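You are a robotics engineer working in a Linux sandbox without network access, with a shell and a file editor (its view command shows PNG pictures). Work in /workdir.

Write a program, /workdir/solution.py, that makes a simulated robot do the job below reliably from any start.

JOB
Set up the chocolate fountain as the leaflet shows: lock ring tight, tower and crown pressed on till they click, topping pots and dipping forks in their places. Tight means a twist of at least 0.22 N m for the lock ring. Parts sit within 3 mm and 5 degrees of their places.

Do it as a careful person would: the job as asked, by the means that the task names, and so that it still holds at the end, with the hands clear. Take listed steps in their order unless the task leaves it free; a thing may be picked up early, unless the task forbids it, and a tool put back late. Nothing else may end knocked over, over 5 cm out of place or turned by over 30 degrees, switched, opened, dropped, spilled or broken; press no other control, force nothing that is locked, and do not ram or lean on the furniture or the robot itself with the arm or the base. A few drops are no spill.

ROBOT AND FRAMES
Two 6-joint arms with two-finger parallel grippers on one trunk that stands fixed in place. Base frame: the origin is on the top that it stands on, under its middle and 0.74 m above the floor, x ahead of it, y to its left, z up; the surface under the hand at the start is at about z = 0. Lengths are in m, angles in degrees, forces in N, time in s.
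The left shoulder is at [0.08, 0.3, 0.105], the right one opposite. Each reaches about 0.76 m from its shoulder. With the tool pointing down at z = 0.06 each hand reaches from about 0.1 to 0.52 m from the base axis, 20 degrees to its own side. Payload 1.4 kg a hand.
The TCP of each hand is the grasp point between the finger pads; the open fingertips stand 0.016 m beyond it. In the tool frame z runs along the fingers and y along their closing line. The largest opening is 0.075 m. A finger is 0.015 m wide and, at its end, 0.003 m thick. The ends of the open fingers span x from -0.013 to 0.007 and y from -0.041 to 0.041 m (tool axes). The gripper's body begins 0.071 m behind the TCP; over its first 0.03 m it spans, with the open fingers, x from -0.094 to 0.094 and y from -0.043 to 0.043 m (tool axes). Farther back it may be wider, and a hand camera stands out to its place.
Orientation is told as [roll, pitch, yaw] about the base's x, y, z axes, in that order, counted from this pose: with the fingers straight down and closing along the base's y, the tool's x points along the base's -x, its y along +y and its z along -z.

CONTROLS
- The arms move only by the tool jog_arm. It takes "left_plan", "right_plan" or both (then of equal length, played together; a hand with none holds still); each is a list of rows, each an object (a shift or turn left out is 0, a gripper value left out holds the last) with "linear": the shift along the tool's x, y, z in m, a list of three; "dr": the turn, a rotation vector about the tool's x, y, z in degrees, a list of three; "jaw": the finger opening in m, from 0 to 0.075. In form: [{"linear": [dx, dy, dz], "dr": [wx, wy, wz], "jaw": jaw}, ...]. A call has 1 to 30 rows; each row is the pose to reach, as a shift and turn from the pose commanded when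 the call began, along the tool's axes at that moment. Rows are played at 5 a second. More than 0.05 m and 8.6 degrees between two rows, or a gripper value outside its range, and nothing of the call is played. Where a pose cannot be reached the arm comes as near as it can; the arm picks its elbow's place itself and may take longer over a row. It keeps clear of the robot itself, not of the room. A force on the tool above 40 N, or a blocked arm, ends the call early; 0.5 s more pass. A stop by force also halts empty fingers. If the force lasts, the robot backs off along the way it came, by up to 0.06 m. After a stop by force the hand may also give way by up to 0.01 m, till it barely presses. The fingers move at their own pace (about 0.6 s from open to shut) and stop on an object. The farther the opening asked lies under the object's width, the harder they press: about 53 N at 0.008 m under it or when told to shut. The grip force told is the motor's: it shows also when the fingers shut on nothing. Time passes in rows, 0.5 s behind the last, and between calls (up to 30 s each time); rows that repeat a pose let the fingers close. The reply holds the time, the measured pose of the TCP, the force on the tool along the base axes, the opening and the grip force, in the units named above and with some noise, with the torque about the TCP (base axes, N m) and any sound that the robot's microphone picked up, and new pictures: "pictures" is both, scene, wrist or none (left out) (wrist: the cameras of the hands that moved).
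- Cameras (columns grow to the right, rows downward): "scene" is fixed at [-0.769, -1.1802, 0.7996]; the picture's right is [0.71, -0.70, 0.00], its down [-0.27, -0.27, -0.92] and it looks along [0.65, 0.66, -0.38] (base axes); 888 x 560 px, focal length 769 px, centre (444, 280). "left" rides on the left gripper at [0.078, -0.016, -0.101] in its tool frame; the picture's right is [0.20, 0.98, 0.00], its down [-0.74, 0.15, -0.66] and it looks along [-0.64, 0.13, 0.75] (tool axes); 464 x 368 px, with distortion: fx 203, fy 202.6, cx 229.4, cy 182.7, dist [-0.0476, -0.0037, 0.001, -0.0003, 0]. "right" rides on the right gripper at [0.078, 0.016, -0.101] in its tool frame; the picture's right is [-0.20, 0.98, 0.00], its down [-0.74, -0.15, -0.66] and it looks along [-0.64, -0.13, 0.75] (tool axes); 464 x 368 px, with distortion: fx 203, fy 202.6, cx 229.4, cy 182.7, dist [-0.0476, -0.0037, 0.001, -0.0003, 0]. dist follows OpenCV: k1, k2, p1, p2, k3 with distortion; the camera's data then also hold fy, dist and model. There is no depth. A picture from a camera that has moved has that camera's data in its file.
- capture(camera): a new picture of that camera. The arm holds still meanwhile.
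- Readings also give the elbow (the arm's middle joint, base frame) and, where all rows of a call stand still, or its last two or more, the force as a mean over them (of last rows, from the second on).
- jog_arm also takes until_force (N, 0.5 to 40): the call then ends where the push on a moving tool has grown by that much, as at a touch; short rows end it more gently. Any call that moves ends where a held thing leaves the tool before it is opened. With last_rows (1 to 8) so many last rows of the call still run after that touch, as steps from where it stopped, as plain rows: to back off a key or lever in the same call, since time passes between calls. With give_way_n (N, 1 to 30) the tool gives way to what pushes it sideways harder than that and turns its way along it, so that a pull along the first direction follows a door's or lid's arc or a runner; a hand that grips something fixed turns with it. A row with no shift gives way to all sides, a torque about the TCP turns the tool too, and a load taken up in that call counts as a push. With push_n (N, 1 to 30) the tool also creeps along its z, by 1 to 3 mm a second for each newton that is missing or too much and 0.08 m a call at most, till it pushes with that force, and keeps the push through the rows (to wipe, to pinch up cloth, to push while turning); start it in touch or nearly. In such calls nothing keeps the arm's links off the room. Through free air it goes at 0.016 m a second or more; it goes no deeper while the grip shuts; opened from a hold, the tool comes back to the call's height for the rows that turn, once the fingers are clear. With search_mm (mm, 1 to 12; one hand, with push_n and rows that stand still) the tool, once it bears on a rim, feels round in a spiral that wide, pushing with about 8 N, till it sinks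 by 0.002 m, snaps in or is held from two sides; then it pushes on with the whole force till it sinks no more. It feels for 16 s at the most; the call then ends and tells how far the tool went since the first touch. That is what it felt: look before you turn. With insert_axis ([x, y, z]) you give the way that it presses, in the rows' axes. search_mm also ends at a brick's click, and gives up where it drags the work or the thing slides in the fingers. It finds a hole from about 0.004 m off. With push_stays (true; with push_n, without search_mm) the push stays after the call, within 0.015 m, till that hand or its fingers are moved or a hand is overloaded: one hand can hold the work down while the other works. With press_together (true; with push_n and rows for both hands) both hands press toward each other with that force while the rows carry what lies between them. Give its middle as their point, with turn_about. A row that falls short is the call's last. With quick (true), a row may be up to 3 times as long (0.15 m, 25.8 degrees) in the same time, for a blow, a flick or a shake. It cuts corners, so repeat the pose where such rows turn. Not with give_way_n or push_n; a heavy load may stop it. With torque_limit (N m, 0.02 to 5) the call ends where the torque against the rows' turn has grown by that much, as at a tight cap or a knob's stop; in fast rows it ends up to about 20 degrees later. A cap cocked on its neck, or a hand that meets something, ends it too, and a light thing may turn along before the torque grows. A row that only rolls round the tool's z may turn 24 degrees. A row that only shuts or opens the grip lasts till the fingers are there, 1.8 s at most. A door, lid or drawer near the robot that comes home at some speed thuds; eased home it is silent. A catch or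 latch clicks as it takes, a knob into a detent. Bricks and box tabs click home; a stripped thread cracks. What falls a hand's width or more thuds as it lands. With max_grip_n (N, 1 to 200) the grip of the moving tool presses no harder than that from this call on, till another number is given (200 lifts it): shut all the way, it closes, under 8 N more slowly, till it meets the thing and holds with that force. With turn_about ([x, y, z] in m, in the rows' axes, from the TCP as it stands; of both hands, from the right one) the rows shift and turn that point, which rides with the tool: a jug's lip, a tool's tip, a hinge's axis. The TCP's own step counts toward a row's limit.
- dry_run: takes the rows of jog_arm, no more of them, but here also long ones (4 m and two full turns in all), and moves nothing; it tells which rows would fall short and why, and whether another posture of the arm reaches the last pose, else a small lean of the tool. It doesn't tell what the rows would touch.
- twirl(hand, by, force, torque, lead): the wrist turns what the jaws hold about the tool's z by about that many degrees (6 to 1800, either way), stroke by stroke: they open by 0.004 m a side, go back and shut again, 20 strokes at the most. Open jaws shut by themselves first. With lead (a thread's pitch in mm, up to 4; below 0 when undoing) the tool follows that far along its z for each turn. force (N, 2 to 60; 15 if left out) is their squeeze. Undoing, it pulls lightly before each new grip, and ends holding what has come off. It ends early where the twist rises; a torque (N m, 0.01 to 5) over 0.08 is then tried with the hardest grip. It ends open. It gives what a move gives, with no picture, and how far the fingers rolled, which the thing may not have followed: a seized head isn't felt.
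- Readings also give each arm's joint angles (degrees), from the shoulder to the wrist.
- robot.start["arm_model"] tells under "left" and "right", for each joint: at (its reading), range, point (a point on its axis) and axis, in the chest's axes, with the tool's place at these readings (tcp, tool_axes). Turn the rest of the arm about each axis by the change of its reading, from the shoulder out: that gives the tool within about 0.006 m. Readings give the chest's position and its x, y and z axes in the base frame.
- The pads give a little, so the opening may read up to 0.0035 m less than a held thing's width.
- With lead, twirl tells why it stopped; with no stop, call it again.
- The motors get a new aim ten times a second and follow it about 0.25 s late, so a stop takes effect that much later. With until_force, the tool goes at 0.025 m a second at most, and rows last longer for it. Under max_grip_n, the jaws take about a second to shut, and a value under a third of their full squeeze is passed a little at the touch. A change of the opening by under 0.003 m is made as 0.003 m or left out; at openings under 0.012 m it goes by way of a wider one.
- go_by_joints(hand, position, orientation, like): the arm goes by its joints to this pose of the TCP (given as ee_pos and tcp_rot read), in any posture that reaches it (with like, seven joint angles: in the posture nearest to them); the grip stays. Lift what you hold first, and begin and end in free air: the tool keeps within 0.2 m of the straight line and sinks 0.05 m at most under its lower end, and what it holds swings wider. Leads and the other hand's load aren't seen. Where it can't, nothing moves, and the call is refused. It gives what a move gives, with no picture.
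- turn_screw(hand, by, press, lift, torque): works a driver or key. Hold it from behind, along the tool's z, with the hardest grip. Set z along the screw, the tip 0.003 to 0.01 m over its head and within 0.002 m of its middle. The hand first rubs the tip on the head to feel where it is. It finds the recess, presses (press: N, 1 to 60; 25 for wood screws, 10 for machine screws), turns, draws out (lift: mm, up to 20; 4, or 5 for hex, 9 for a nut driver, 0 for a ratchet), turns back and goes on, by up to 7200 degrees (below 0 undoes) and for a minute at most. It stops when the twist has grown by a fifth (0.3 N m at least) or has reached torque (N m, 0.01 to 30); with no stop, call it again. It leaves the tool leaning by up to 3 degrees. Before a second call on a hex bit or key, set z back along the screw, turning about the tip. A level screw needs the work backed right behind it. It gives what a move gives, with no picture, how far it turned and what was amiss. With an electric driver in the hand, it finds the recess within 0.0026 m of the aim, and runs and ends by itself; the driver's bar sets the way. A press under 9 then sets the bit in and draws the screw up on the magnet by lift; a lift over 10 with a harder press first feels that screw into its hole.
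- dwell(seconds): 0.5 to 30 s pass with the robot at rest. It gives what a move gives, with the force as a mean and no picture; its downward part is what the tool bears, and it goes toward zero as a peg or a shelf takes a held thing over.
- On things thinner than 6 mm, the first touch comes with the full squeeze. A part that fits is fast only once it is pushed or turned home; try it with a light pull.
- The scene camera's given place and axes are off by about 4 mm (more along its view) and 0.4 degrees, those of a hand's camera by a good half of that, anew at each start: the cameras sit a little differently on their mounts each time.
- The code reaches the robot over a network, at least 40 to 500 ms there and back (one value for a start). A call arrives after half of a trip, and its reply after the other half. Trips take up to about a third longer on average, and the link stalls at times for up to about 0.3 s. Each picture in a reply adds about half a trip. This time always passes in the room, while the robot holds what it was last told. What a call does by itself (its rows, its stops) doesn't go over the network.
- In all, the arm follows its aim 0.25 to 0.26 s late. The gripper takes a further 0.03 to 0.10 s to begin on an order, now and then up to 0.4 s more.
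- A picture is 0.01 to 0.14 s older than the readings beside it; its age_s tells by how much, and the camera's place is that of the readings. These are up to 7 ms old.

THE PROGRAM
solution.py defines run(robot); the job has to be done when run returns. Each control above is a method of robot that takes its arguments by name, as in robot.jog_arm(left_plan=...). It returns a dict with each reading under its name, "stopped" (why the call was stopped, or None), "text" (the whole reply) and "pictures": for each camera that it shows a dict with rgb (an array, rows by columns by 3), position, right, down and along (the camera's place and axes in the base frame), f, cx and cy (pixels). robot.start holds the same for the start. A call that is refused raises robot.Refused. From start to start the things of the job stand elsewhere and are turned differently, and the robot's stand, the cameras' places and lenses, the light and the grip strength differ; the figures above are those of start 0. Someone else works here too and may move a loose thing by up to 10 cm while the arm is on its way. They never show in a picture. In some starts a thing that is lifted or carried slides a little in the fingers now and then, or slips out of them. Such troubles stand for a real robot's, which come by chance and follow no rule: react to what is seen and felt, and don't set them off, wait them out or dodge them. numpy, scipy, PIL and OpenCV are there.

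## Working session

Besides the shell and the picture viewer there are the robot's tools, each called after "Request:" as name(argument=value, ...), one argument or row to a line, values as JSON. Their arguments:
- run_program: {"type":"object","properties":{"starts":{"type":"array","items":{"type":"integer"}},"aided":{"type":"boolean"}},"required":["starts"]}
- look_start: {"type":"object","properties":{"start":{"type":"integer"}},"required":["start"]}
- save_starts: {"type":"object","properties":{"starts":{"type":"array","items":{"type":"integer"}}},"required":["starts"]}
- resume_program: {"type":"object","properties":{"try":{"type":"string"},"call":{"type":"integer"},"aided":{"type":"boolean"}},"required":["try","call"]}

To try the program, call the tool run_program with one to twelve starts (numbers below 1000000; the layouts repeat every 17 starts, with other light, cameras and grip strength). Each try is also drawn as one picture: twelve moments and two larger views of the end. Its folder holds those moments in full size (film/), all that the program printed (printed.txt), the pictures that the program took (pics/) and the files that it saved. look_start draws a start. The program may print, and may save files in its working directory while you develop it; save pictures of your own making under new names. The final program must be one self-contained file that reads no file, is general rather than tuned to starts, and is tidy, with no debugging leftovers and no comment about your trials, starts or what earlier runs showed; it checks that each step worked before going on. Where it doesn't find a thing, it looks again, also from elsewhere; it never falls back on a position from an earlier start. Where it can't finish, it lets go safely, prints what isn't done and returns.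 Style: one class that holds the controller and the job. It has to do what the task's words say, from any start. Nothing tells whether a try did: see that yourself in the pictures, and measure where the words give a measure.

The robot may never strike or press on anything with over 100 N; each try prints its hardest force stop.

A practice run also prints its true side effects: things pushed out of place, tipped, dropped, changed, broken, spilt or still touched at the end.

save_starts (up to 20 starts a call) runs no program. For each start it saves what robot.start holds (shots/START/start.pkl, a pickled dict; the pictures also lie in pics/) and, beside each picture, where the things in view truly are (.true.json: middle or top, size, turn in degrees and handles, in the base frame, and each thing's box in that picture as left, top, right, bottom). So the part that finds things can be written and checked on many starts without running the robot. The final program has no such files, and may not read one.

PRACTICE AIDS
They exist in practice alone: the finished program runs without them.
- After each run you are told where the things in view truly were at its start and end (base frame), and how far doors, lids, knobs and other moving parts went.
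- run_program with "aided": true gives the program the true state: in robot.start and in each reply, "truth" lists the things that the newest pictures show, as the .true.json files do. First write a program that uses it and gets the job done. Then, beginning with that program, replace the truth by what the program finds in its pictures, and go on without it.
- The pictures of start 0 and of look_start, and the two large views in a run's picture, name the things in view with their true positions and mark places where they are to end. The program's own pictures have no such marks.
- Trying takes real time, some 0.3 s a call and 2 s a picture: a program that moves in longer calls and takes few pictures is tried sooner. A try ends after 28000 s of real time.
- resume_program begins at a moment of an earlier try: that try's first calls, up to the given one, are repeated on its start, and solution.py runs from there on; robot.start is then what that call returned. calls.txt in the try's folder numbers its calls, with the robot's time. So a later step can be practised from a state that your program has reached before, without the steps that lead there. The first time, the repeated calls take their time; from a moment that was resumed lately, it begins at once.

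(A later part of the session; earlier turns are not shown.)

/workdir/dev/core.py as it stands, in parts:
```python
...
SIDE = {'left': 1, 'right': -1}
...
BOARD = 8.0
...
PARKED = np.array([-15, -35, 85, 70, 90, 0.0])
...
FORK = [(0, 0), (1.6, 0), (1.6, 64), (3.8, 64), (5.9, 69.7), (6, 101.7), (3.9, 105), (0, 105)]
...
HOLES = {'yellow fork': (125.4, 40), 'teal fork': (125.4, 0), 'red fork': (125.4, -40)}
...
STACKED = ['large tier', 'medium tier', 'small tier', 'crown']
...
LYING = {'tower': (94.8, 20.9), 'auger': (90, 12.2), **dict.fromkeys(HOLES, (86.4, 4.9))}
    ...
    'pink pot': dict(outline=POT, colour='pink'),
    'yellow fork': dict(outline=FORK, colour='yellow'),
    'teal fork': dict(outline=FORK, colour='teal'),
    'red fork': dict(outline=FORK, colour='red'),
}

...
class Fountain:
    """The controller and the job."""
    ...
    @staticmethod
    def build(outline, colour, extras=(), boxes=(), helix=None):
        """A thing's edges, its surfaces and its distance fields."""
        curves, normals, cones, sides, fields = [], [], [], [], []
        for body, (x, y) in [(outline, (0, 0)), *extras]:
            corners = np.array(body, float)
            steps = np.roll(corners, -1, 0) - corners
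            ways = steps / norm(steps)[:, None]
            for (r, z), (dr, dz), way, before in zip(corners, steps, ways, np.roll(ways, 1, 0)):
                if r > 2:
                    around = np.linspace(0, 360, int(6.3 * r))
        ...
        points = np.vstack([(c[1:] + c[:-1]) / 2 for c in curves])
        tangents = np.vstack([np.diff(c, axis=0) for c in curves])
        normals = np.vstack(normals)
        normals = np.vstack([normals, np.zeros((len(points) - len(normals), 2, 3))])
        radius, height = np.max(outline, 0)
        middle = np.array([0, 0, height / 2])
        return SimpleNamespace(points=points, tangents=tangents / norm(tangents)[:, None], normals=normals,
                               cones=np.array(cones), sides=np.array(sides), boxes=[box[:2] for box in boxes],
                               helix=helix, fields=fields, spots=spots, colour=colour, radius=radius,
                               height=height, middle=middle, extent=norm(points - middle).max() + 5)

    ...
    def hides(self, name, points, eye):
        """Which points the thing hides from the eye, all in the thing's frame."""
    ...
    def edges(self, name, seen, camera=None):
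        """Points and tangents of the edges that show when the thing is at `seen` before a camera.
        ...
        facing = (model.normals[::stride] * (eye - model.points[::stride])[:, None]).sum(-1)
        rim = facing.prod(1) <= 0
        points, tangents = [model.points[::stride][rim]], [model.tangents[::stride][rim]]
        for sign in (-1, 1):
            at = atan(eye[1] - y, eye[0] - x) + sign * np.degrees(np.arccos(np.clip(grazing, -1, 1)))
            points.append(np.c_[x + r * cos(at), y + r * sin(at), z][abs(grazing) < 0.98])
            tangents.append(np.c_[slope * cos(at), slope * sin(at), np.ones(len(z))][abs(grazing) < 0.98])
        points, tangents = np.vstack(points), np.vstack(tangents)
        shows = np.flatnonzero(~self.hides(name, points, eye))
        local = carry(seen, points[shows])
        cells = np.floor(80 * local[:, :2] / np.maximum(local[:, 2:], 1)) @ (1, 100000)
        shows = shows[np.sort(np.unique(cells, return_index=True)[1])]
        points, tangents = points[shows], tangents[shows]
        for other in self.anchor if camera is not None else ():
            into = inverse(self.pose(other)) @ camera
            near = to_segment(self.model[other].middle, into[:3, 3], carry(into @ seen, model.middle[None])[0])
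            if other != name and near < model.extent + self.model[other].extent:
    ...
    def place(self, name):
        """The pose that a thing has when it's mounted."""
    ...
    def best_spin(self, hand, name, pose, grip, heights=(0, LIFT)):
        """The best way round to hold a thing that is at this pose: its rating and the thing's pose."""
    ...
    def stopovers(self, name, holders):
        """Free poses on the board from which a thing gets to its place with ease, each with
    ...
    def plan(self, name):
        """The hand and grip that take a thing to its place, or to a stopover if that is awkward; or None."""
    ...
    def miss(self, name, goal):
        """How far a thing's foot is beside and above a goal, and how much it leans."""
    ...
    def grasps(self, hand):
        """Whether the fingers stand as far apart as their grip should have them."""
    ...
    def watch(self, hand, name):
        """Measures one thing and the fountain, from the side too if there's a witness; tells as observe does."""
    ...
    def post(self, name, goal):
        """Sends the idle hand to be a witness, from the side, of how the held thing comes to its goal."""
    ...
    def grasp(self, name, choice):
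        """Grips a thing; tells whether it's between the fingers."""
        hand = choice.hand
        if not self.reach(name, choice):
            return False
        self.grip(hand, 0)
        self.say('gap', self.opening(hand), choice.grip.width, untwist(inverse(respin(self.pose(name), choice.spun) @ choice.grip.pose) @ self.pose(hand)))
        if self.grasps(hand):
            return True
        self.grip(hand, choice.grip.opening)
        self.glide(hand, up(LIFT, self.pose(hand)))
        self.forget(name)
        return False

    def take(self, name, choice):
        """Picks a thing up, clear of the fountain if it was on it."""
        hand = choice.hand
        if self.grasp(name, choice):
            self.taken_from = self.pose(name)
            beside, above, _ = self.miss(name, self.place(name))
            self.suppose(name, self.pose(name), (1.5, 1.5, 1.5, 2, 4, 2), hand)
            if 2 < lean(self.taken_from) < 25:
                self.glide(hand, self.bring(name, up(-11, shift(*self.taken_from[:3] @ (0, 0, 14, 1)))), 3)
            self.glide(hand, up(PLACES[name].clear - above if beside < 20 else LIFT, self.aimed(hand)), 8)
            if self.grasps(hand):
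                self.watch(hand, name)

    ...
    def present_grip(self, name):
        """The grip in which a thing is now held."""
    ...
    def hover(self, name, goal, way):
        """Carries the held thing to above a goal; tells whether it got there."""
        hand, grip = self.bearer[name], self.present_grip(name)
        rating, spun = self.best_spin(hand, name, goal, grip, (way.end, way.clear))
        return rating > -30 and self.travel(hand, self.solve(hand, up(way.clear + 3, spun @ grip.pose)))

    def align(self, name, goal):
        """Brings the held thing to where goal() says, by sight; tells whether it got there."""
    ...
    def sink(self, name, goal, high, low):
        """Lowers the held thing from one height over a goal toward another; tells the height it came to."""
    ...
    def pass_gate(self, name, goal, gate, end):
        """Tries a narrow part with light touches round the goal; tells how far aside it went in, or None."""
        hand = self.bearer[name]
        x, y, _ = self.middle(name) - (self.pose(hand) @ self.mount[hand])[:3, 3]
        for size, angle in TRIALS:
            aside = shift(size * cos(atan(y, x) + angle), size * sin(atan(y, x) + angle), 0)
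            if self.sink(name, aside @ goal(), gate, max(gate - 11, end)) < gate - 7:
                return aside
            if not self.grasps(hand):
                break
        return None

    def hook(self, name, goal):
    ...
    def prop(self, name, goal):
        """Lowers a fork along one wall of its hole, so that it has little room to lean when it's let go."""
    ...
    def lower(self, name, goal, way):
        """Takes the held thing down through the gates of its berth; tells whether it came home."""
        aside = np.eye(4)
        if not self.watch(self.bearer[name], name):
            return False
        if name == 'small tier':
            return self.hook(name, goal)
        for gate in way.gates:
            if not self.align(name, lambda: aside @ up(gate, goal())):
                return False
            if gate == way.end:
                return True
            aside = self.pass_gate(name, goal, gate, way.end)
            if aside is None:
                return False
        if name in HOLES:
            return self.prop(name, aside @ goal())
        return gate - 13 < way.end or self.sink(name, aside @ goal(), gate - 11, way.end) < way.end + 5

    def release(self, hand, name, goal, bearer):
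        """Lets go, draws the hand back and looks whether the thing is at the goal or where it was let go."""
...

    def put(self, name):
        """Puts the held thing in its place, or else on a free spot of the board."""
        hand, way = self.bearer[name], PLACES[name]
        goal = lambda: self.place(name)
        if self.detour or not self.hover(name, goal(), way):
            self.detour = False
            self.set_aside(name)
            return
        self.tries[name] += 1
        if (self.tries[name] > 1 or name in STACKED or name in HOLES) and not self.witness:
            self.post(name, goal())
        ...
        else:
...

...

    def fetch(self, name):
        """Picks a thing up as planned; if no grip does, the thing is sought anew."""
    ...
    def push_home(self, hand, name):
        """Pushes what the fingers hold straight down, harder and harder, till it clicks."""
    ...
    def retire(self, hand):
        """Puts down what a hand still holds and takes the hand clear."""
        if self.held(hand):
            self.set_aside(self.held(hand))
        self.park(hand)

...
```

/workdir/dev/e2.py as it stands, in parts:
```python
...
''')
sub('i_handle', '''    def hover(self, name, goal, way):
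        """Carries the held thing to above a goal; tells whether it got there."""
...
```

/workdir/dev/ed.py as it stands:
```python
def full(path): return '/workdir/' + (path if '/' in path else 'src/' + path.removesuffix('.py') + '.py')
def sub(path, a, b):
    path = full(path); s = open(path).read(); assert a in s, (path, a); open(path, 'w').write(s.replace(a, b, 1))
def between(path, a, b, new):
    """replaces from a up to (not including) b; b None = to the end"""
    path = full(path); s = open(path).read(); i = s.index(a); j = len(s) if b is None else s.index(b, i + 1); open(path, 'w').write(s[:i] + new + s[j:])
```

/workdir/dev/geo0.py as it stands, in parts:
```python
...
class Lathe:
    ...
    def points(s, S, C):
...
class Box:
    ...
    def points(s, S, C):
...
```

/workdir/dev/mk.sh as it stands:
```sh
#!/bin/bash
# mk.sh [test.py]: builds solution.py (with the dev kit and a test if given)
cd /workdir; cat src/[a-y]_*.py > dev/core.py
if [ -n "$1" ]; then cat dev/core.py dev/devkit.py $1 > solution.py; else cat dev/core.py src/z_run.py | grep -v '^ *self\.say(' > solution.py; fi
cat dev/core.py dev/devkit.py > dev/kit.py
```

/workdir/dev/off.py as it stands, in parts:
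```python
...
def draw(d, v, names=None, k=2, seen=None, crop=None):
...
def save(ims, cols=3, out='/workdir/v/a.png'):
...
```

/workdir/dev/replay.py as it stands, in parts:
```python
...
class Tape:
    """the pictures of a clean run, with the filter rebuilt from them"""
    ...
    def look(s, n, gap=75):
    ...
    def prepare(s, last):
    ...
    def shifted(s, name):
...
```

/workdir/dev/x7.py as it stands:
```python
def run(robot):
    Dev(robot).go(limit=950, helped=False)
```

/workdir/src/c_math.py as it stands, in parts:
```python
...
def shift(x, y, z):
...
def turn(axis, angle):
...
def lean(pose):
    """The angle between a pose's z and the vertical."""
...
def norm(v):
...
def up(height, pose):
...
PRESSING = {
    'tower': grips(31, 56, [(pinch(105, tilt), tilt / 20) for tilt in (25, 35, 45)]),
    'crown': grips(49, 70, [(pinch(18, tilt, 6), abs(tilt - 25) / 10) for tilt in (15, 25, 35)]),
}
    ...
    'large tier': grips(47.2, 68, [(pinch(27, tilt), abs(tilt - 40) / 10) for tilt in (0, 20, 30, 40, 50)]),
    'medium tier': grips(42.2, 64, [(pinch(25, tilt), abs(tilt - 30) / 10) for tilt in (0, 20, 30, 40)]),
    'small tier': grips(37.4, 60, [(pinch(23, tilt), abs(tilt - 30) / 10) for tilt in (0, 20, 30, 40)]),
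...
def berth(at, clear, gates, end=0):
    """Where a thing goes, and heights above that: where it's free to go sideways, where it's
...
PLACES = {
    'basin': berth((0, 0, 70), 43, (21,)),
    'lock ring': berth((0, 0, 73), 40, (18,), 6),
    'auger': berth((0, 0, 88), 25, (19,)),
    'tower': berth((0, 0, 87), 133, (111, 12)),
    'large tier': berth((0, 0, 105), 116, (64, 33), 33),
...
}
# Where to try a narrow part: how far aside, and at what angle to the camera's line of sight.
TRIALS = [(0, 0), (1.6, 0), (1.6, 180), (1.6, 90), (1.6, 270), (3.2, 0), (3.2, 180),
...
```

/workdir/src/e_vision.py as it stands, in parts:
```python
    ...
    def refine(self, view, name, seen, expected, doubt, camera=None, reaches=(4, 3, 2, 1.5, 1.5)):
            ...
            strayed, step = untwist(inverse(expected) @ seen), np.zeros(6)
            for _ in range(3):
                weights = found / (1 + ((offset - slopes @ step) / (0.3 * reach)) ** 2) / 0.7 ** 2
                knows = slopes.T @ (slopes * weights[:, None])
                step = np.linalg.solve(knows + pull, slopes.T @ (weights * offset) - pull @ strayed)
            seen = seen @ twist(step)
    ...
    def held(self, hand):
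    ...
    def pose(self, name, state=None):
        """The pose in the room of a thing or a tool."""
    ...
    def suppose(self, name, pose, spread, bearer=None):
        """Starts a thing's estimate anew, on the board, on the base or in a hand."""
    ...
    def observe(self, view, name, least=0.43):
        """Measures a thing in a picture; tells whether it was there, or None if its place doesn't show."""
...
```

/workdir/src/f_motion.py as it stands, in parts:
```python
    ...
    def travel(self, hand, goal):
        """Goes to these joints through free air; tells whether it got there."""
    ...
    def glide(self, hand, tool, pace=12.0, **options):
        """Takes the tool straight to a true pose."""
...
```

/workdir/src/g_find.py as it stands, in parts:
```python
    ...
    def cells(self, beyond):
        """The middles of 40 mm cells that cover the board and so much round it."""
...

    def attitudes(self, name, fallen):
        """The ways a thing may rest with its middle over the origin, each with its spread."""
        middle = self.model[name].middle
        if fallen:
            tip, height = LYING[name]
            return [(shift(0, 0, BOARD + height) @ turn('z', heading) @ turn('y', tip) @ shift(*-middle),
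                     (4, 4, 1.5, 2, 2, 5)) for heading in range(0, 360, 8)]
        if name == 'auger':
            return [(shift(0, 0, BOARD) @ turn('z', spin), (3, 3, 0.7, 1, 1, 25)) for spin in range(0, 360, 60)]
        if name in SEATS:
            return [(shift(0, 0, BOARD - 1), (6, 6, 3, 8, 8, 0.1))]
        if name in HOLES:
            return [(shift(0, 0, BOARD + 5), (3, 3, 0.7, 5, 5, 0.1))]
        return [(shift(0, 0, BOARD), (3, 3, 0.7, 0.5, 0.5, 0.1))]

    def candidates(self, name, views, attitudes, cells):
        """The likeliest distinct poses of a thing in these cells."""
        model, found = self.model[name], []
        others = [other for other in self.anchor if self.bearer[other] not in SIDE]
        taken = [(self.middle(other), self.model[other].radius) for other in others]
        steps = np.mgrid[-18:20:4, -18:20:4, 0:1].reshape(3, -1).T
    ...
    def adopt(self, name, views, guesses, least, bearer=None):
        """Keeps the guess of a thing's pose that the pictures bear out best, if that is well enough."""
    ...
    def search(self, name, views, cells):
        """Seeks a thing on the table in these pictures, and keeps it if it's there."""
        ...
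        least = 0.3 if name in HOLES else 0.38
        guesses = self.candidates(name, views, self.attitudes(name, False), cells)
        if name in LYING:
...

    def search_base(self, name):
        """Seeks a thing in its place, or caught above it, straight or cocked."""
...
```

View /workdir/v/a.png

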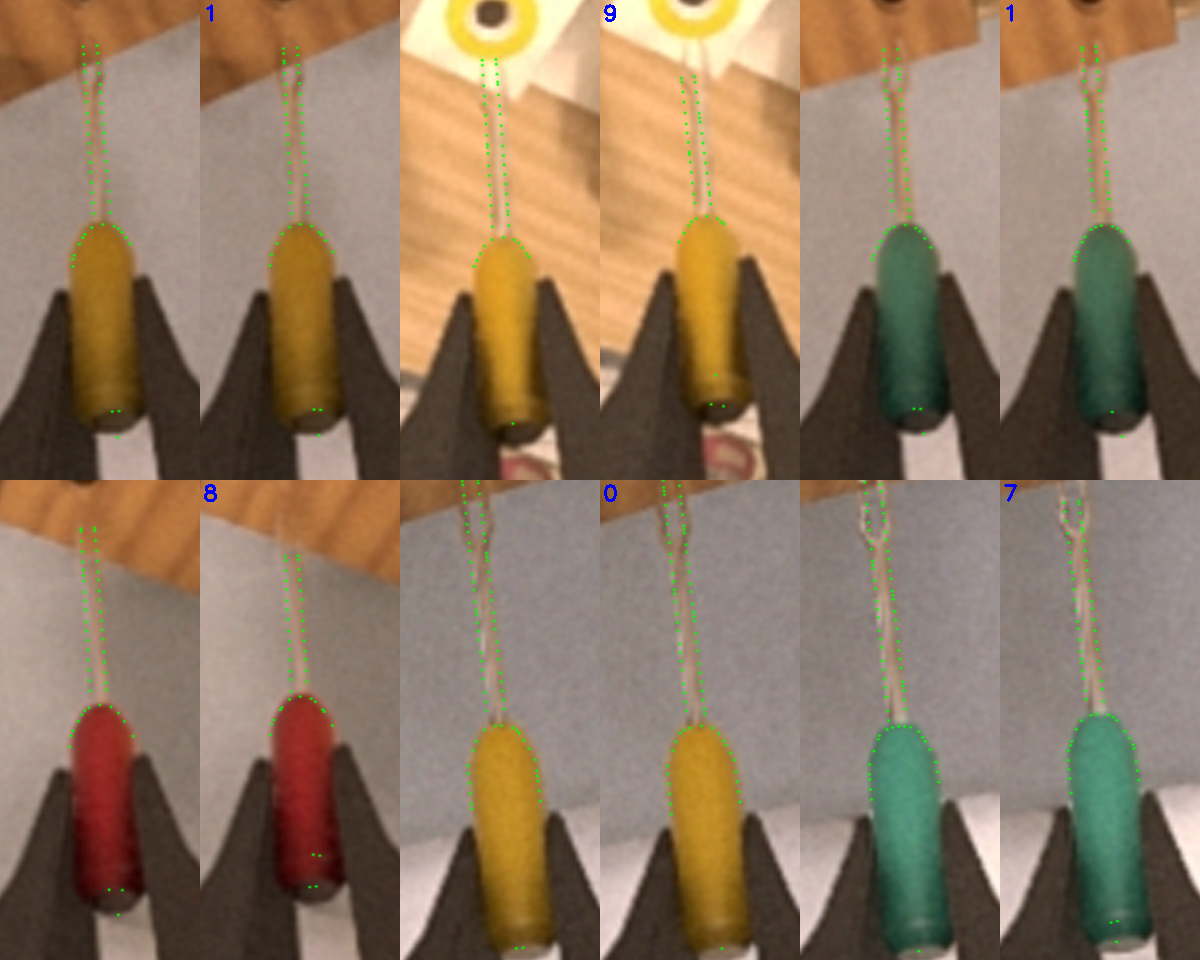

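```bash
cd /workdir/dev; python - <<'E'
from ed import *
sub('b_shapes', """    'yellow fork': dict(outline=FORK, colour='yellow'),
    'teal fork': dict(outline=FORK, colour='teal'),
    'red fork': dict(outline=FORK, colour='red'),
""", """    'yellow fork': dict(outline=FORK, colour='yellow', prongs=21),
    'teal fork': dict(outline=FORK, colour='teal', prongs=21),
    'red fork': dict(outline=FORK, colour='red', prongs=21),
""")
sub('d_init', '''    def build(outline, colour, extras=(), boxes=(), helix=None):
        """A thing's edges, its surfaces and its distance fields."""''', '''    def build(outline, colour, extras=(), boxes=(), helix=None, prongs=0):
        """A thing's edges, its surfaces and its distance fields. Prongs aren't round, so they give no edges."""''')
sub('d_init', """helix=helix, fields=fields, spots=spots, colour=colour, radius=radius,
                               height=height, middle=middle, extent=norm(points - middle).max() + 5)""", """helix=helix, prongs=prongs, fields=fields, spots=spots, colour=colour, radius=radius,
                               height=height, middle=middle, extent=norm(points - middle).max() + 5)""")
sub('d_init', "shows = np.flatnonzero(~self.hides(name, points, eye))", "shows = np.flatnonzero(~self.hides(name, points, eye) & (points[:, 2] >= model.prongs))")
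E
cd ..; dev/mk.sh dev/x7.py; cd dev; (python t55.py 037_start{80..91} > /tmp/o0 & python t55.py 036_start{68..79} > /tmp/o1; wait); cat /tmp/o0 /tmp/o1 | sed 's/au [^ ]* [^ ]* //'
```

```text
80   ye 1>1|0 g15>16  ye 0>1|1 g15>15  te 1>1|1 g15>16  re 1>1|0 g15>16
81   ye 1>1|0 g30>30  te 0>1|0 g30>29  re 1>1|0 g30>30
82   ye 0>0|1 g15>16  te 1>1|0 g30>30  re 1>1|1 g45>45  re 0>1|1 g45>46
83   ye 1>1|0 g30>29  te 1>1|0 g30>30  re 2>5|1 g60>62
84   ye 1>2|0 g30>31  ye 1>2|7 g30>31  te 0>1|1 g30>30  re 1>3|1 g30>26  ye 0>1|1 g15>15
85   ye 1>0|1 g15>16  ye 0>1|1 g15>16  te 1>1|0 g30>31  re 1>3|1 g20>23  te 0>1|1 g30>31
86   ye 2>3|0 g45>46  te 1>1|0 g30>30  te 0>1|1 g30>31  re 1>0|0 g30>28
87   ye 1>2|0 g15>17  ye 0>1|1 g15>14  te 0>1|1 g15>16  te 0>1|1 g15>15  te 1>2|1 g15>15  re 1>2|0 g15>16  re 0>4|1 g15>11
88   ye 1>1|0 g30>30  te 1>2|0 g45>46  re 2>3|1 g60>61  ye 0>3|2 g30>32  ye 0>1|0 g15>15
89   ye 0>0|0 g30>30  te 0>7|0 g30>24  re 1>2|1 g20>20
90   ye 1>0|1 g15>15  ye 0>1|0 g15>14  te 1>0|0 g15>16  re 1>1|0 g15>16
91   ye 0>2|0 g30>28  te 1>1|0 g15>15  re 0>1|0 g15>15  re 0>1|0 g15>16
68   ye 1>1|1 g15>15  te 1>0|0 g15>16  re 2>1|2 g15>15
69   ye 1>2|1 g45>46  te 0>1|0 g30>31  re 1>3|0 g30>31
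70   ye 2>0|0 g15>17  te 1>1|1 g15>16  re 1>0|0 g15>16
71   ye 0>0|1 g30>30  te 0>1|0 g45>44  re 1>2|1 g60>61
72  au 1>2|1 g30>30
73   ye 0>1|1 g15>14  te 1>0|0 g30>31  re 1>1|0 g15>15
74   ye 1>1|1 g15>14  te 1>1|0 g30>30  re 1>1|0 g15>15
75   ye 1>1|1 g15>15  te 0>1|0 g15>14  re 1>1|1 g15>15
76   ye 1>1|1 g15>15  te 1>0|0 g15>16  re 0>3|0 g20>23
77   ye 0>0|0 g15>15  te 0>0|0 g15>15  re 0>3|0 g15>13
78   ye 0>6|0 g30>24  te 0>0|0 g30>30  re 1>0|2 g60>60
79   ye 1>0|1 g15>16  te 1>1|1 g15>14  re 2>3|0 g45>46
```

```bash
cd /workdir/dev; python - <<'E'
from ed import *
sub('i_handle', """            if self.grasps(hand):
                self.watch(hand, name)

    def bring""", """            if self.grasps(hand) and name not in HOLES:
                self.watch(hand, name)

    def bring""")
sub('i_handle', '''        """Picks a thing up, clear of the fountain if it was on it."""''', '''        """Picks a thing up, clear of the fountain if it was on it. A fork's tilt only shows from the side."""''')
sub('i_handle', "        if name == 'small tier':\n", "        if way is PLACES['small tier']:\n")
sub('i_handle', "        if name in HOLES:\n            return self.prop(", "        if name in HOLES and way is not RETURN:\n            return self.prop(")
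between('i_handle', "    def put(self, name):", "    def fetch", '''    def deliver(self, name, goal, way):
        """Carries the held thing to a goal, and lets go if it comes home; tells whether it got above the goal."""
        hand = self.bearer[name]
        if not self.hover(name, goal(), way):
            return False
        self.tries[name] += 1
        if (self.tries[name] > 1 or name in STACKED or name in HOLES) and not self.witness:
            self.post(name, goal())
        if not self.lower(name, goal, way):
            self.glide(hand, up(way.clear + 3 - self.miss(name, goal())[1], self.pose(hand)), 6)
        elif way is RETURN:
            self.release(hand, name, goal(), None)
        else:
            if any(grip is self.hold[hand] for grip in PRESSING.get(name, ())):
                self.push_home(hand, name)
            self.release(hand, name, goal(), 'base')
        return True

    def set_aside(self, name):
        """Puts the held thing down on a stopover; tells whether it got to one."""
        hand = self.bearer[name]
        holder = SimpleNamespace(hand=hand, grip=self.present_grip(name), ratings=[])
        for _, spot in self.stopovers(name, [holder]) if self.grasps(hand) else ():
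            if self.hover(name, spot, ASIDE):
                self.watch(hand, name)
                self.align(name, lambda: up(ASIDE.gates[0], spot))
                self.sink(name, spot, ASIDE.gates[0], -2)
                self.release(hand, name, spot, None)
                return True
        return False

    def put_down(self, name):
        """Puts the held thing on a stopover, or else back where it came from."""
        return self.set_aside(name) or self.deliver(name, lambda: self.taken_from, RETURN)

    def put(self, name):
        """Takes the held thing on its planned way to its place, or else puts it down to take it afresh."""
        detour, self.detour = self.detour, False
        if not (detour and self.set_aside(name) or self.deliver(name, lambda: self.place(name), PLACES[name])):
            self.put_down(name)

''')
sub('i_handle', """        rating, spun = self.best_spin(hand, name, goal, grip, (way.end, way.clear))
        return rating > -30 and self.travel(""", """        if not self.grasps(hand):
            return False
        rating, spun = self.best_spin(hand, name, goal, grip, (way.end, way.clear))
        return rating > -30 and self.travel(""")
sub('j_job', """        if self.held(hand):
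            self.set_aside(self.held(hand))
""", """        for _ in range(3):
            if self.held(hand):
                self.put_down(self.held(hand))
""")
sub('c_math', "# Where to try a narrow part:", """ASIDE = berth(None, 25, (10,))  # onto the bare board
RETURN = berth(None, 46, (31,))  # back to where a thing came from, which may be a peg or a hole
# Where to try a narrow part:""")
between('g_find', "    def attitudes", "        if name == 'auger':", '''    def attitudes(self, name, fallen):
        """The ways a thing may rest with its middle over the origin, each with its spread.

        A fallen thing lies on its side if it's tall; a flat one is cocked or sits on something else.
        """
        middle = self.model[name].middle
        if fallen and name in LYING:
            tip, height = LYING[name]
            return [(shift(0, 0, BOARD + height) @ turn('z', heading) @ turn('y', tip) @ shift(*-middle),
                     (4, 4, 1.5, 2, 2, 5)) for heading in range(0, 360, 8)]
        if fallen:
            tilts = [np.eye(4)] + [turn('z', side) @ turn('y', 18) for side in range(0, 360, 60)]
            return [(shift(0, 0, BOARD + 9 + middle[2]) @ tilt @ shift(*-middle), (5, 5, 6, 7, 7, 0.1))
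                    for tilt in tilts]
''')
sub('g_find', '''    def candidates(self, name, views, attitudes, cells):
        """The likeliest distinct poses of a thing in these cells."""
        model, found = self.model[name], []
        others = [other for other in self.anchor if self.bearer[other] not in SIDE]
''', '''    def candidates(self, name, views, cells, fallen):
        """The likeliest distinct poses of a thing in these cells."""
        model, attitudes, found = self.model[name], self.attitudes(name, fallen), []
        others = [other for other in self.anchor if self.bearer[other] not in SIDE]
        if fallen and name not in LYING:
            others = ['base']
''')
between('g_find', "        guesses = self.candidates(name, views, self.attitudes(name, False), cells)", "    def search_base", '''        guesses = self.candidates(name, views, cells, False)
        return (self.adopt(name, views, guesses, least + 0.14)
                or self.adopt(name, views, guesses + self.candidates(name, views, cells, True), least))

''')
E
cd ..; dev/mk.sh dev/x7.py; cd dev; cat > t57.py <<'E'
from replay import *
t=Tape('038_start102'); d=t.d; d.limit=1e9; t.prepare(88); print(d.board, d.pose('base')[:3,3])
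for n in list(PLACES)[:5]: d.suppose(n,d.place(n),(.5,.5,1,.5,.5,5),'base')
for n in list(PLACES)[6:]: d.suppose(n,shift(*(t.shifted(n)-d.model[n].middle)),d.attitudes(n,False)[0][1])
put(d,'left',PARKED); views=[]
for n,h in t.pics:
    if 341<=n<=352: v=t.look(n,0); d.observe(v,'base'); views.append(v)
c=d.cells(110); c=c[norm(c-(400,-260))<150]; t0=time.process_time()
print(Fountain.search(d,'medium tier',views,c),[(round(100*m),p) for m,p in d.merits],time.process_time()-t0)
print(d.middle('medium tier')-d.pose('base')[:3,3]*[1,1,0],lean(d.pose('medium tier')),'true 164 -284 30')
c=d.plan('medium tier'); print(c.hand,c.ratings,c.merit,d.detour)
save([draw(d,v,['medium tier'],3,crop=330) for v in views])
E
python t57.py
```

```text
[356.  32.   0.] [239.5  23.2   8. ]
True [(13, array([ 541.8, -232.1,   21.7])), (11, array([ 569.7, -217. ,   22. ])), (9, array([ 549.7, -282.3,   21.6])), (7, array([ 351.4, -290.7,   21.3])), (12, array([ 542.2, -239.9,   21.4])), (11, array([ 569.8, -217. ,   22. ])), (9, array([ 550. , -282.4,   21.5])), (7, array([ 351.5, -291.1,   21.4])), (61, array([ 406.2, -262.8,   27.5])), (58, array([ 404.1, -263. ,   25.4])), (52, array([ 407.1, -261.9,   14.4])), (57, array([ 407.4, -263. ,   26.8]))] 7.618392689
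[ 166.7 -286.    27.5] 3.112677372819527 true 164 -284 30
right [17.82432990898345, 17.24732000124621] 20.754484992269173 False
```

View /workdir/v/a.png

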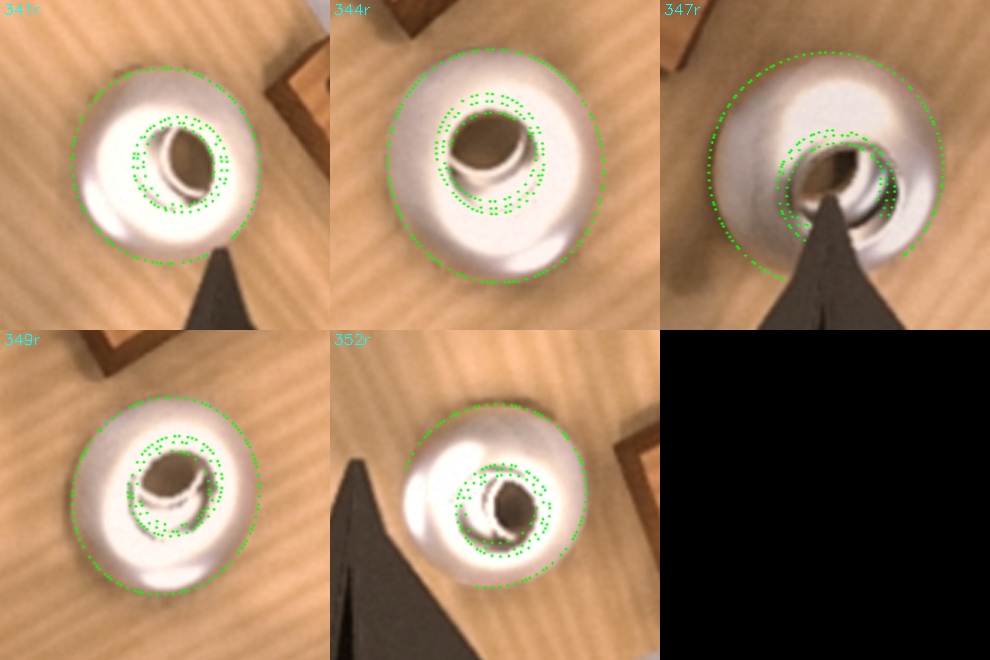

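```bash
cd /workdir && ls src dev && wc -l src/*.py && ls runs | tail -30
```

```text
dev:
base0.pkl
base1.pkl
clean_038.py
core.py
devkit.py
e1.py
e2.py
ed.py
err.pkl
fitshape.py
geo0.py
kin.py
kit.py
lay.py
lay2.py
lib0.py
lib1.py
lint.py
log
mk.sh
mon.sh
off.py
replay.py
sheet.py
show.py
src_bak1
src_bak2
src_bak3
src_bak4
src_bak5
src_bak6
t1.py
t10.py
t11.py
t12.py
t13.py
t14.py
t15.py
t16.py
t17.py
t18.py
t19.py
t2.py
t20.py
t21.py
t22.py
t23.py
t24.py
t25.py
t26.py
t27.py
t28.py
t29.py
t3.py
t30.py
t31.py
t32.py
t33.py
t34.py
t35.py
t36.py
t37.py
t38.py
t39.py
t4.py
t40.py
t41.py
t42.py
t43.py
t44.py
t45.py
t46.py
t47.py
t48.py
t49.py
t5.py
t50.py
t51.py
t52.py
t53.py
t54.py
t55.py
t56.py
t57.py
t6.py
t7.py
t8.py
t9.py
vis0.py
x1.py
x10.py
x2.py
x3.py
x4.py
x5.py
x6.py
x7.py
x8.py
x9.py

src:
a_head.py
b_shapes.py
c_math.py
d_init.py
e_vision.py
f_motion.py
g_find.py
h_plan.py
i_handle.py
j_job.py
z_run.py
   46 src/a_head.py
   48 src/b_shapes.py
  160 src/c_math.py
  221 src/d_init.py
  272 src/e_vision.py
  255 src/f_motion.py
  256 src/g_find.py
   94 src/h_plan.py
  360 src/i_handle.py
   82 src/j_job.py
    4 src/z_run.py
 1798 total
036_start74
036_start75
036_start76
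036_start77
036_start78
036_start79
037_start80
037_start81
037_start82
037_start83
037_start84
037_start85
037_start86
037_start87
037_start88
037_start89
037_start90
037_start91
038_start100
038_start101
038_start102
038_start103
038_start92
038_start93
038_start94
038_start95
038_start96
038_start97
038_start98
038_start99
```

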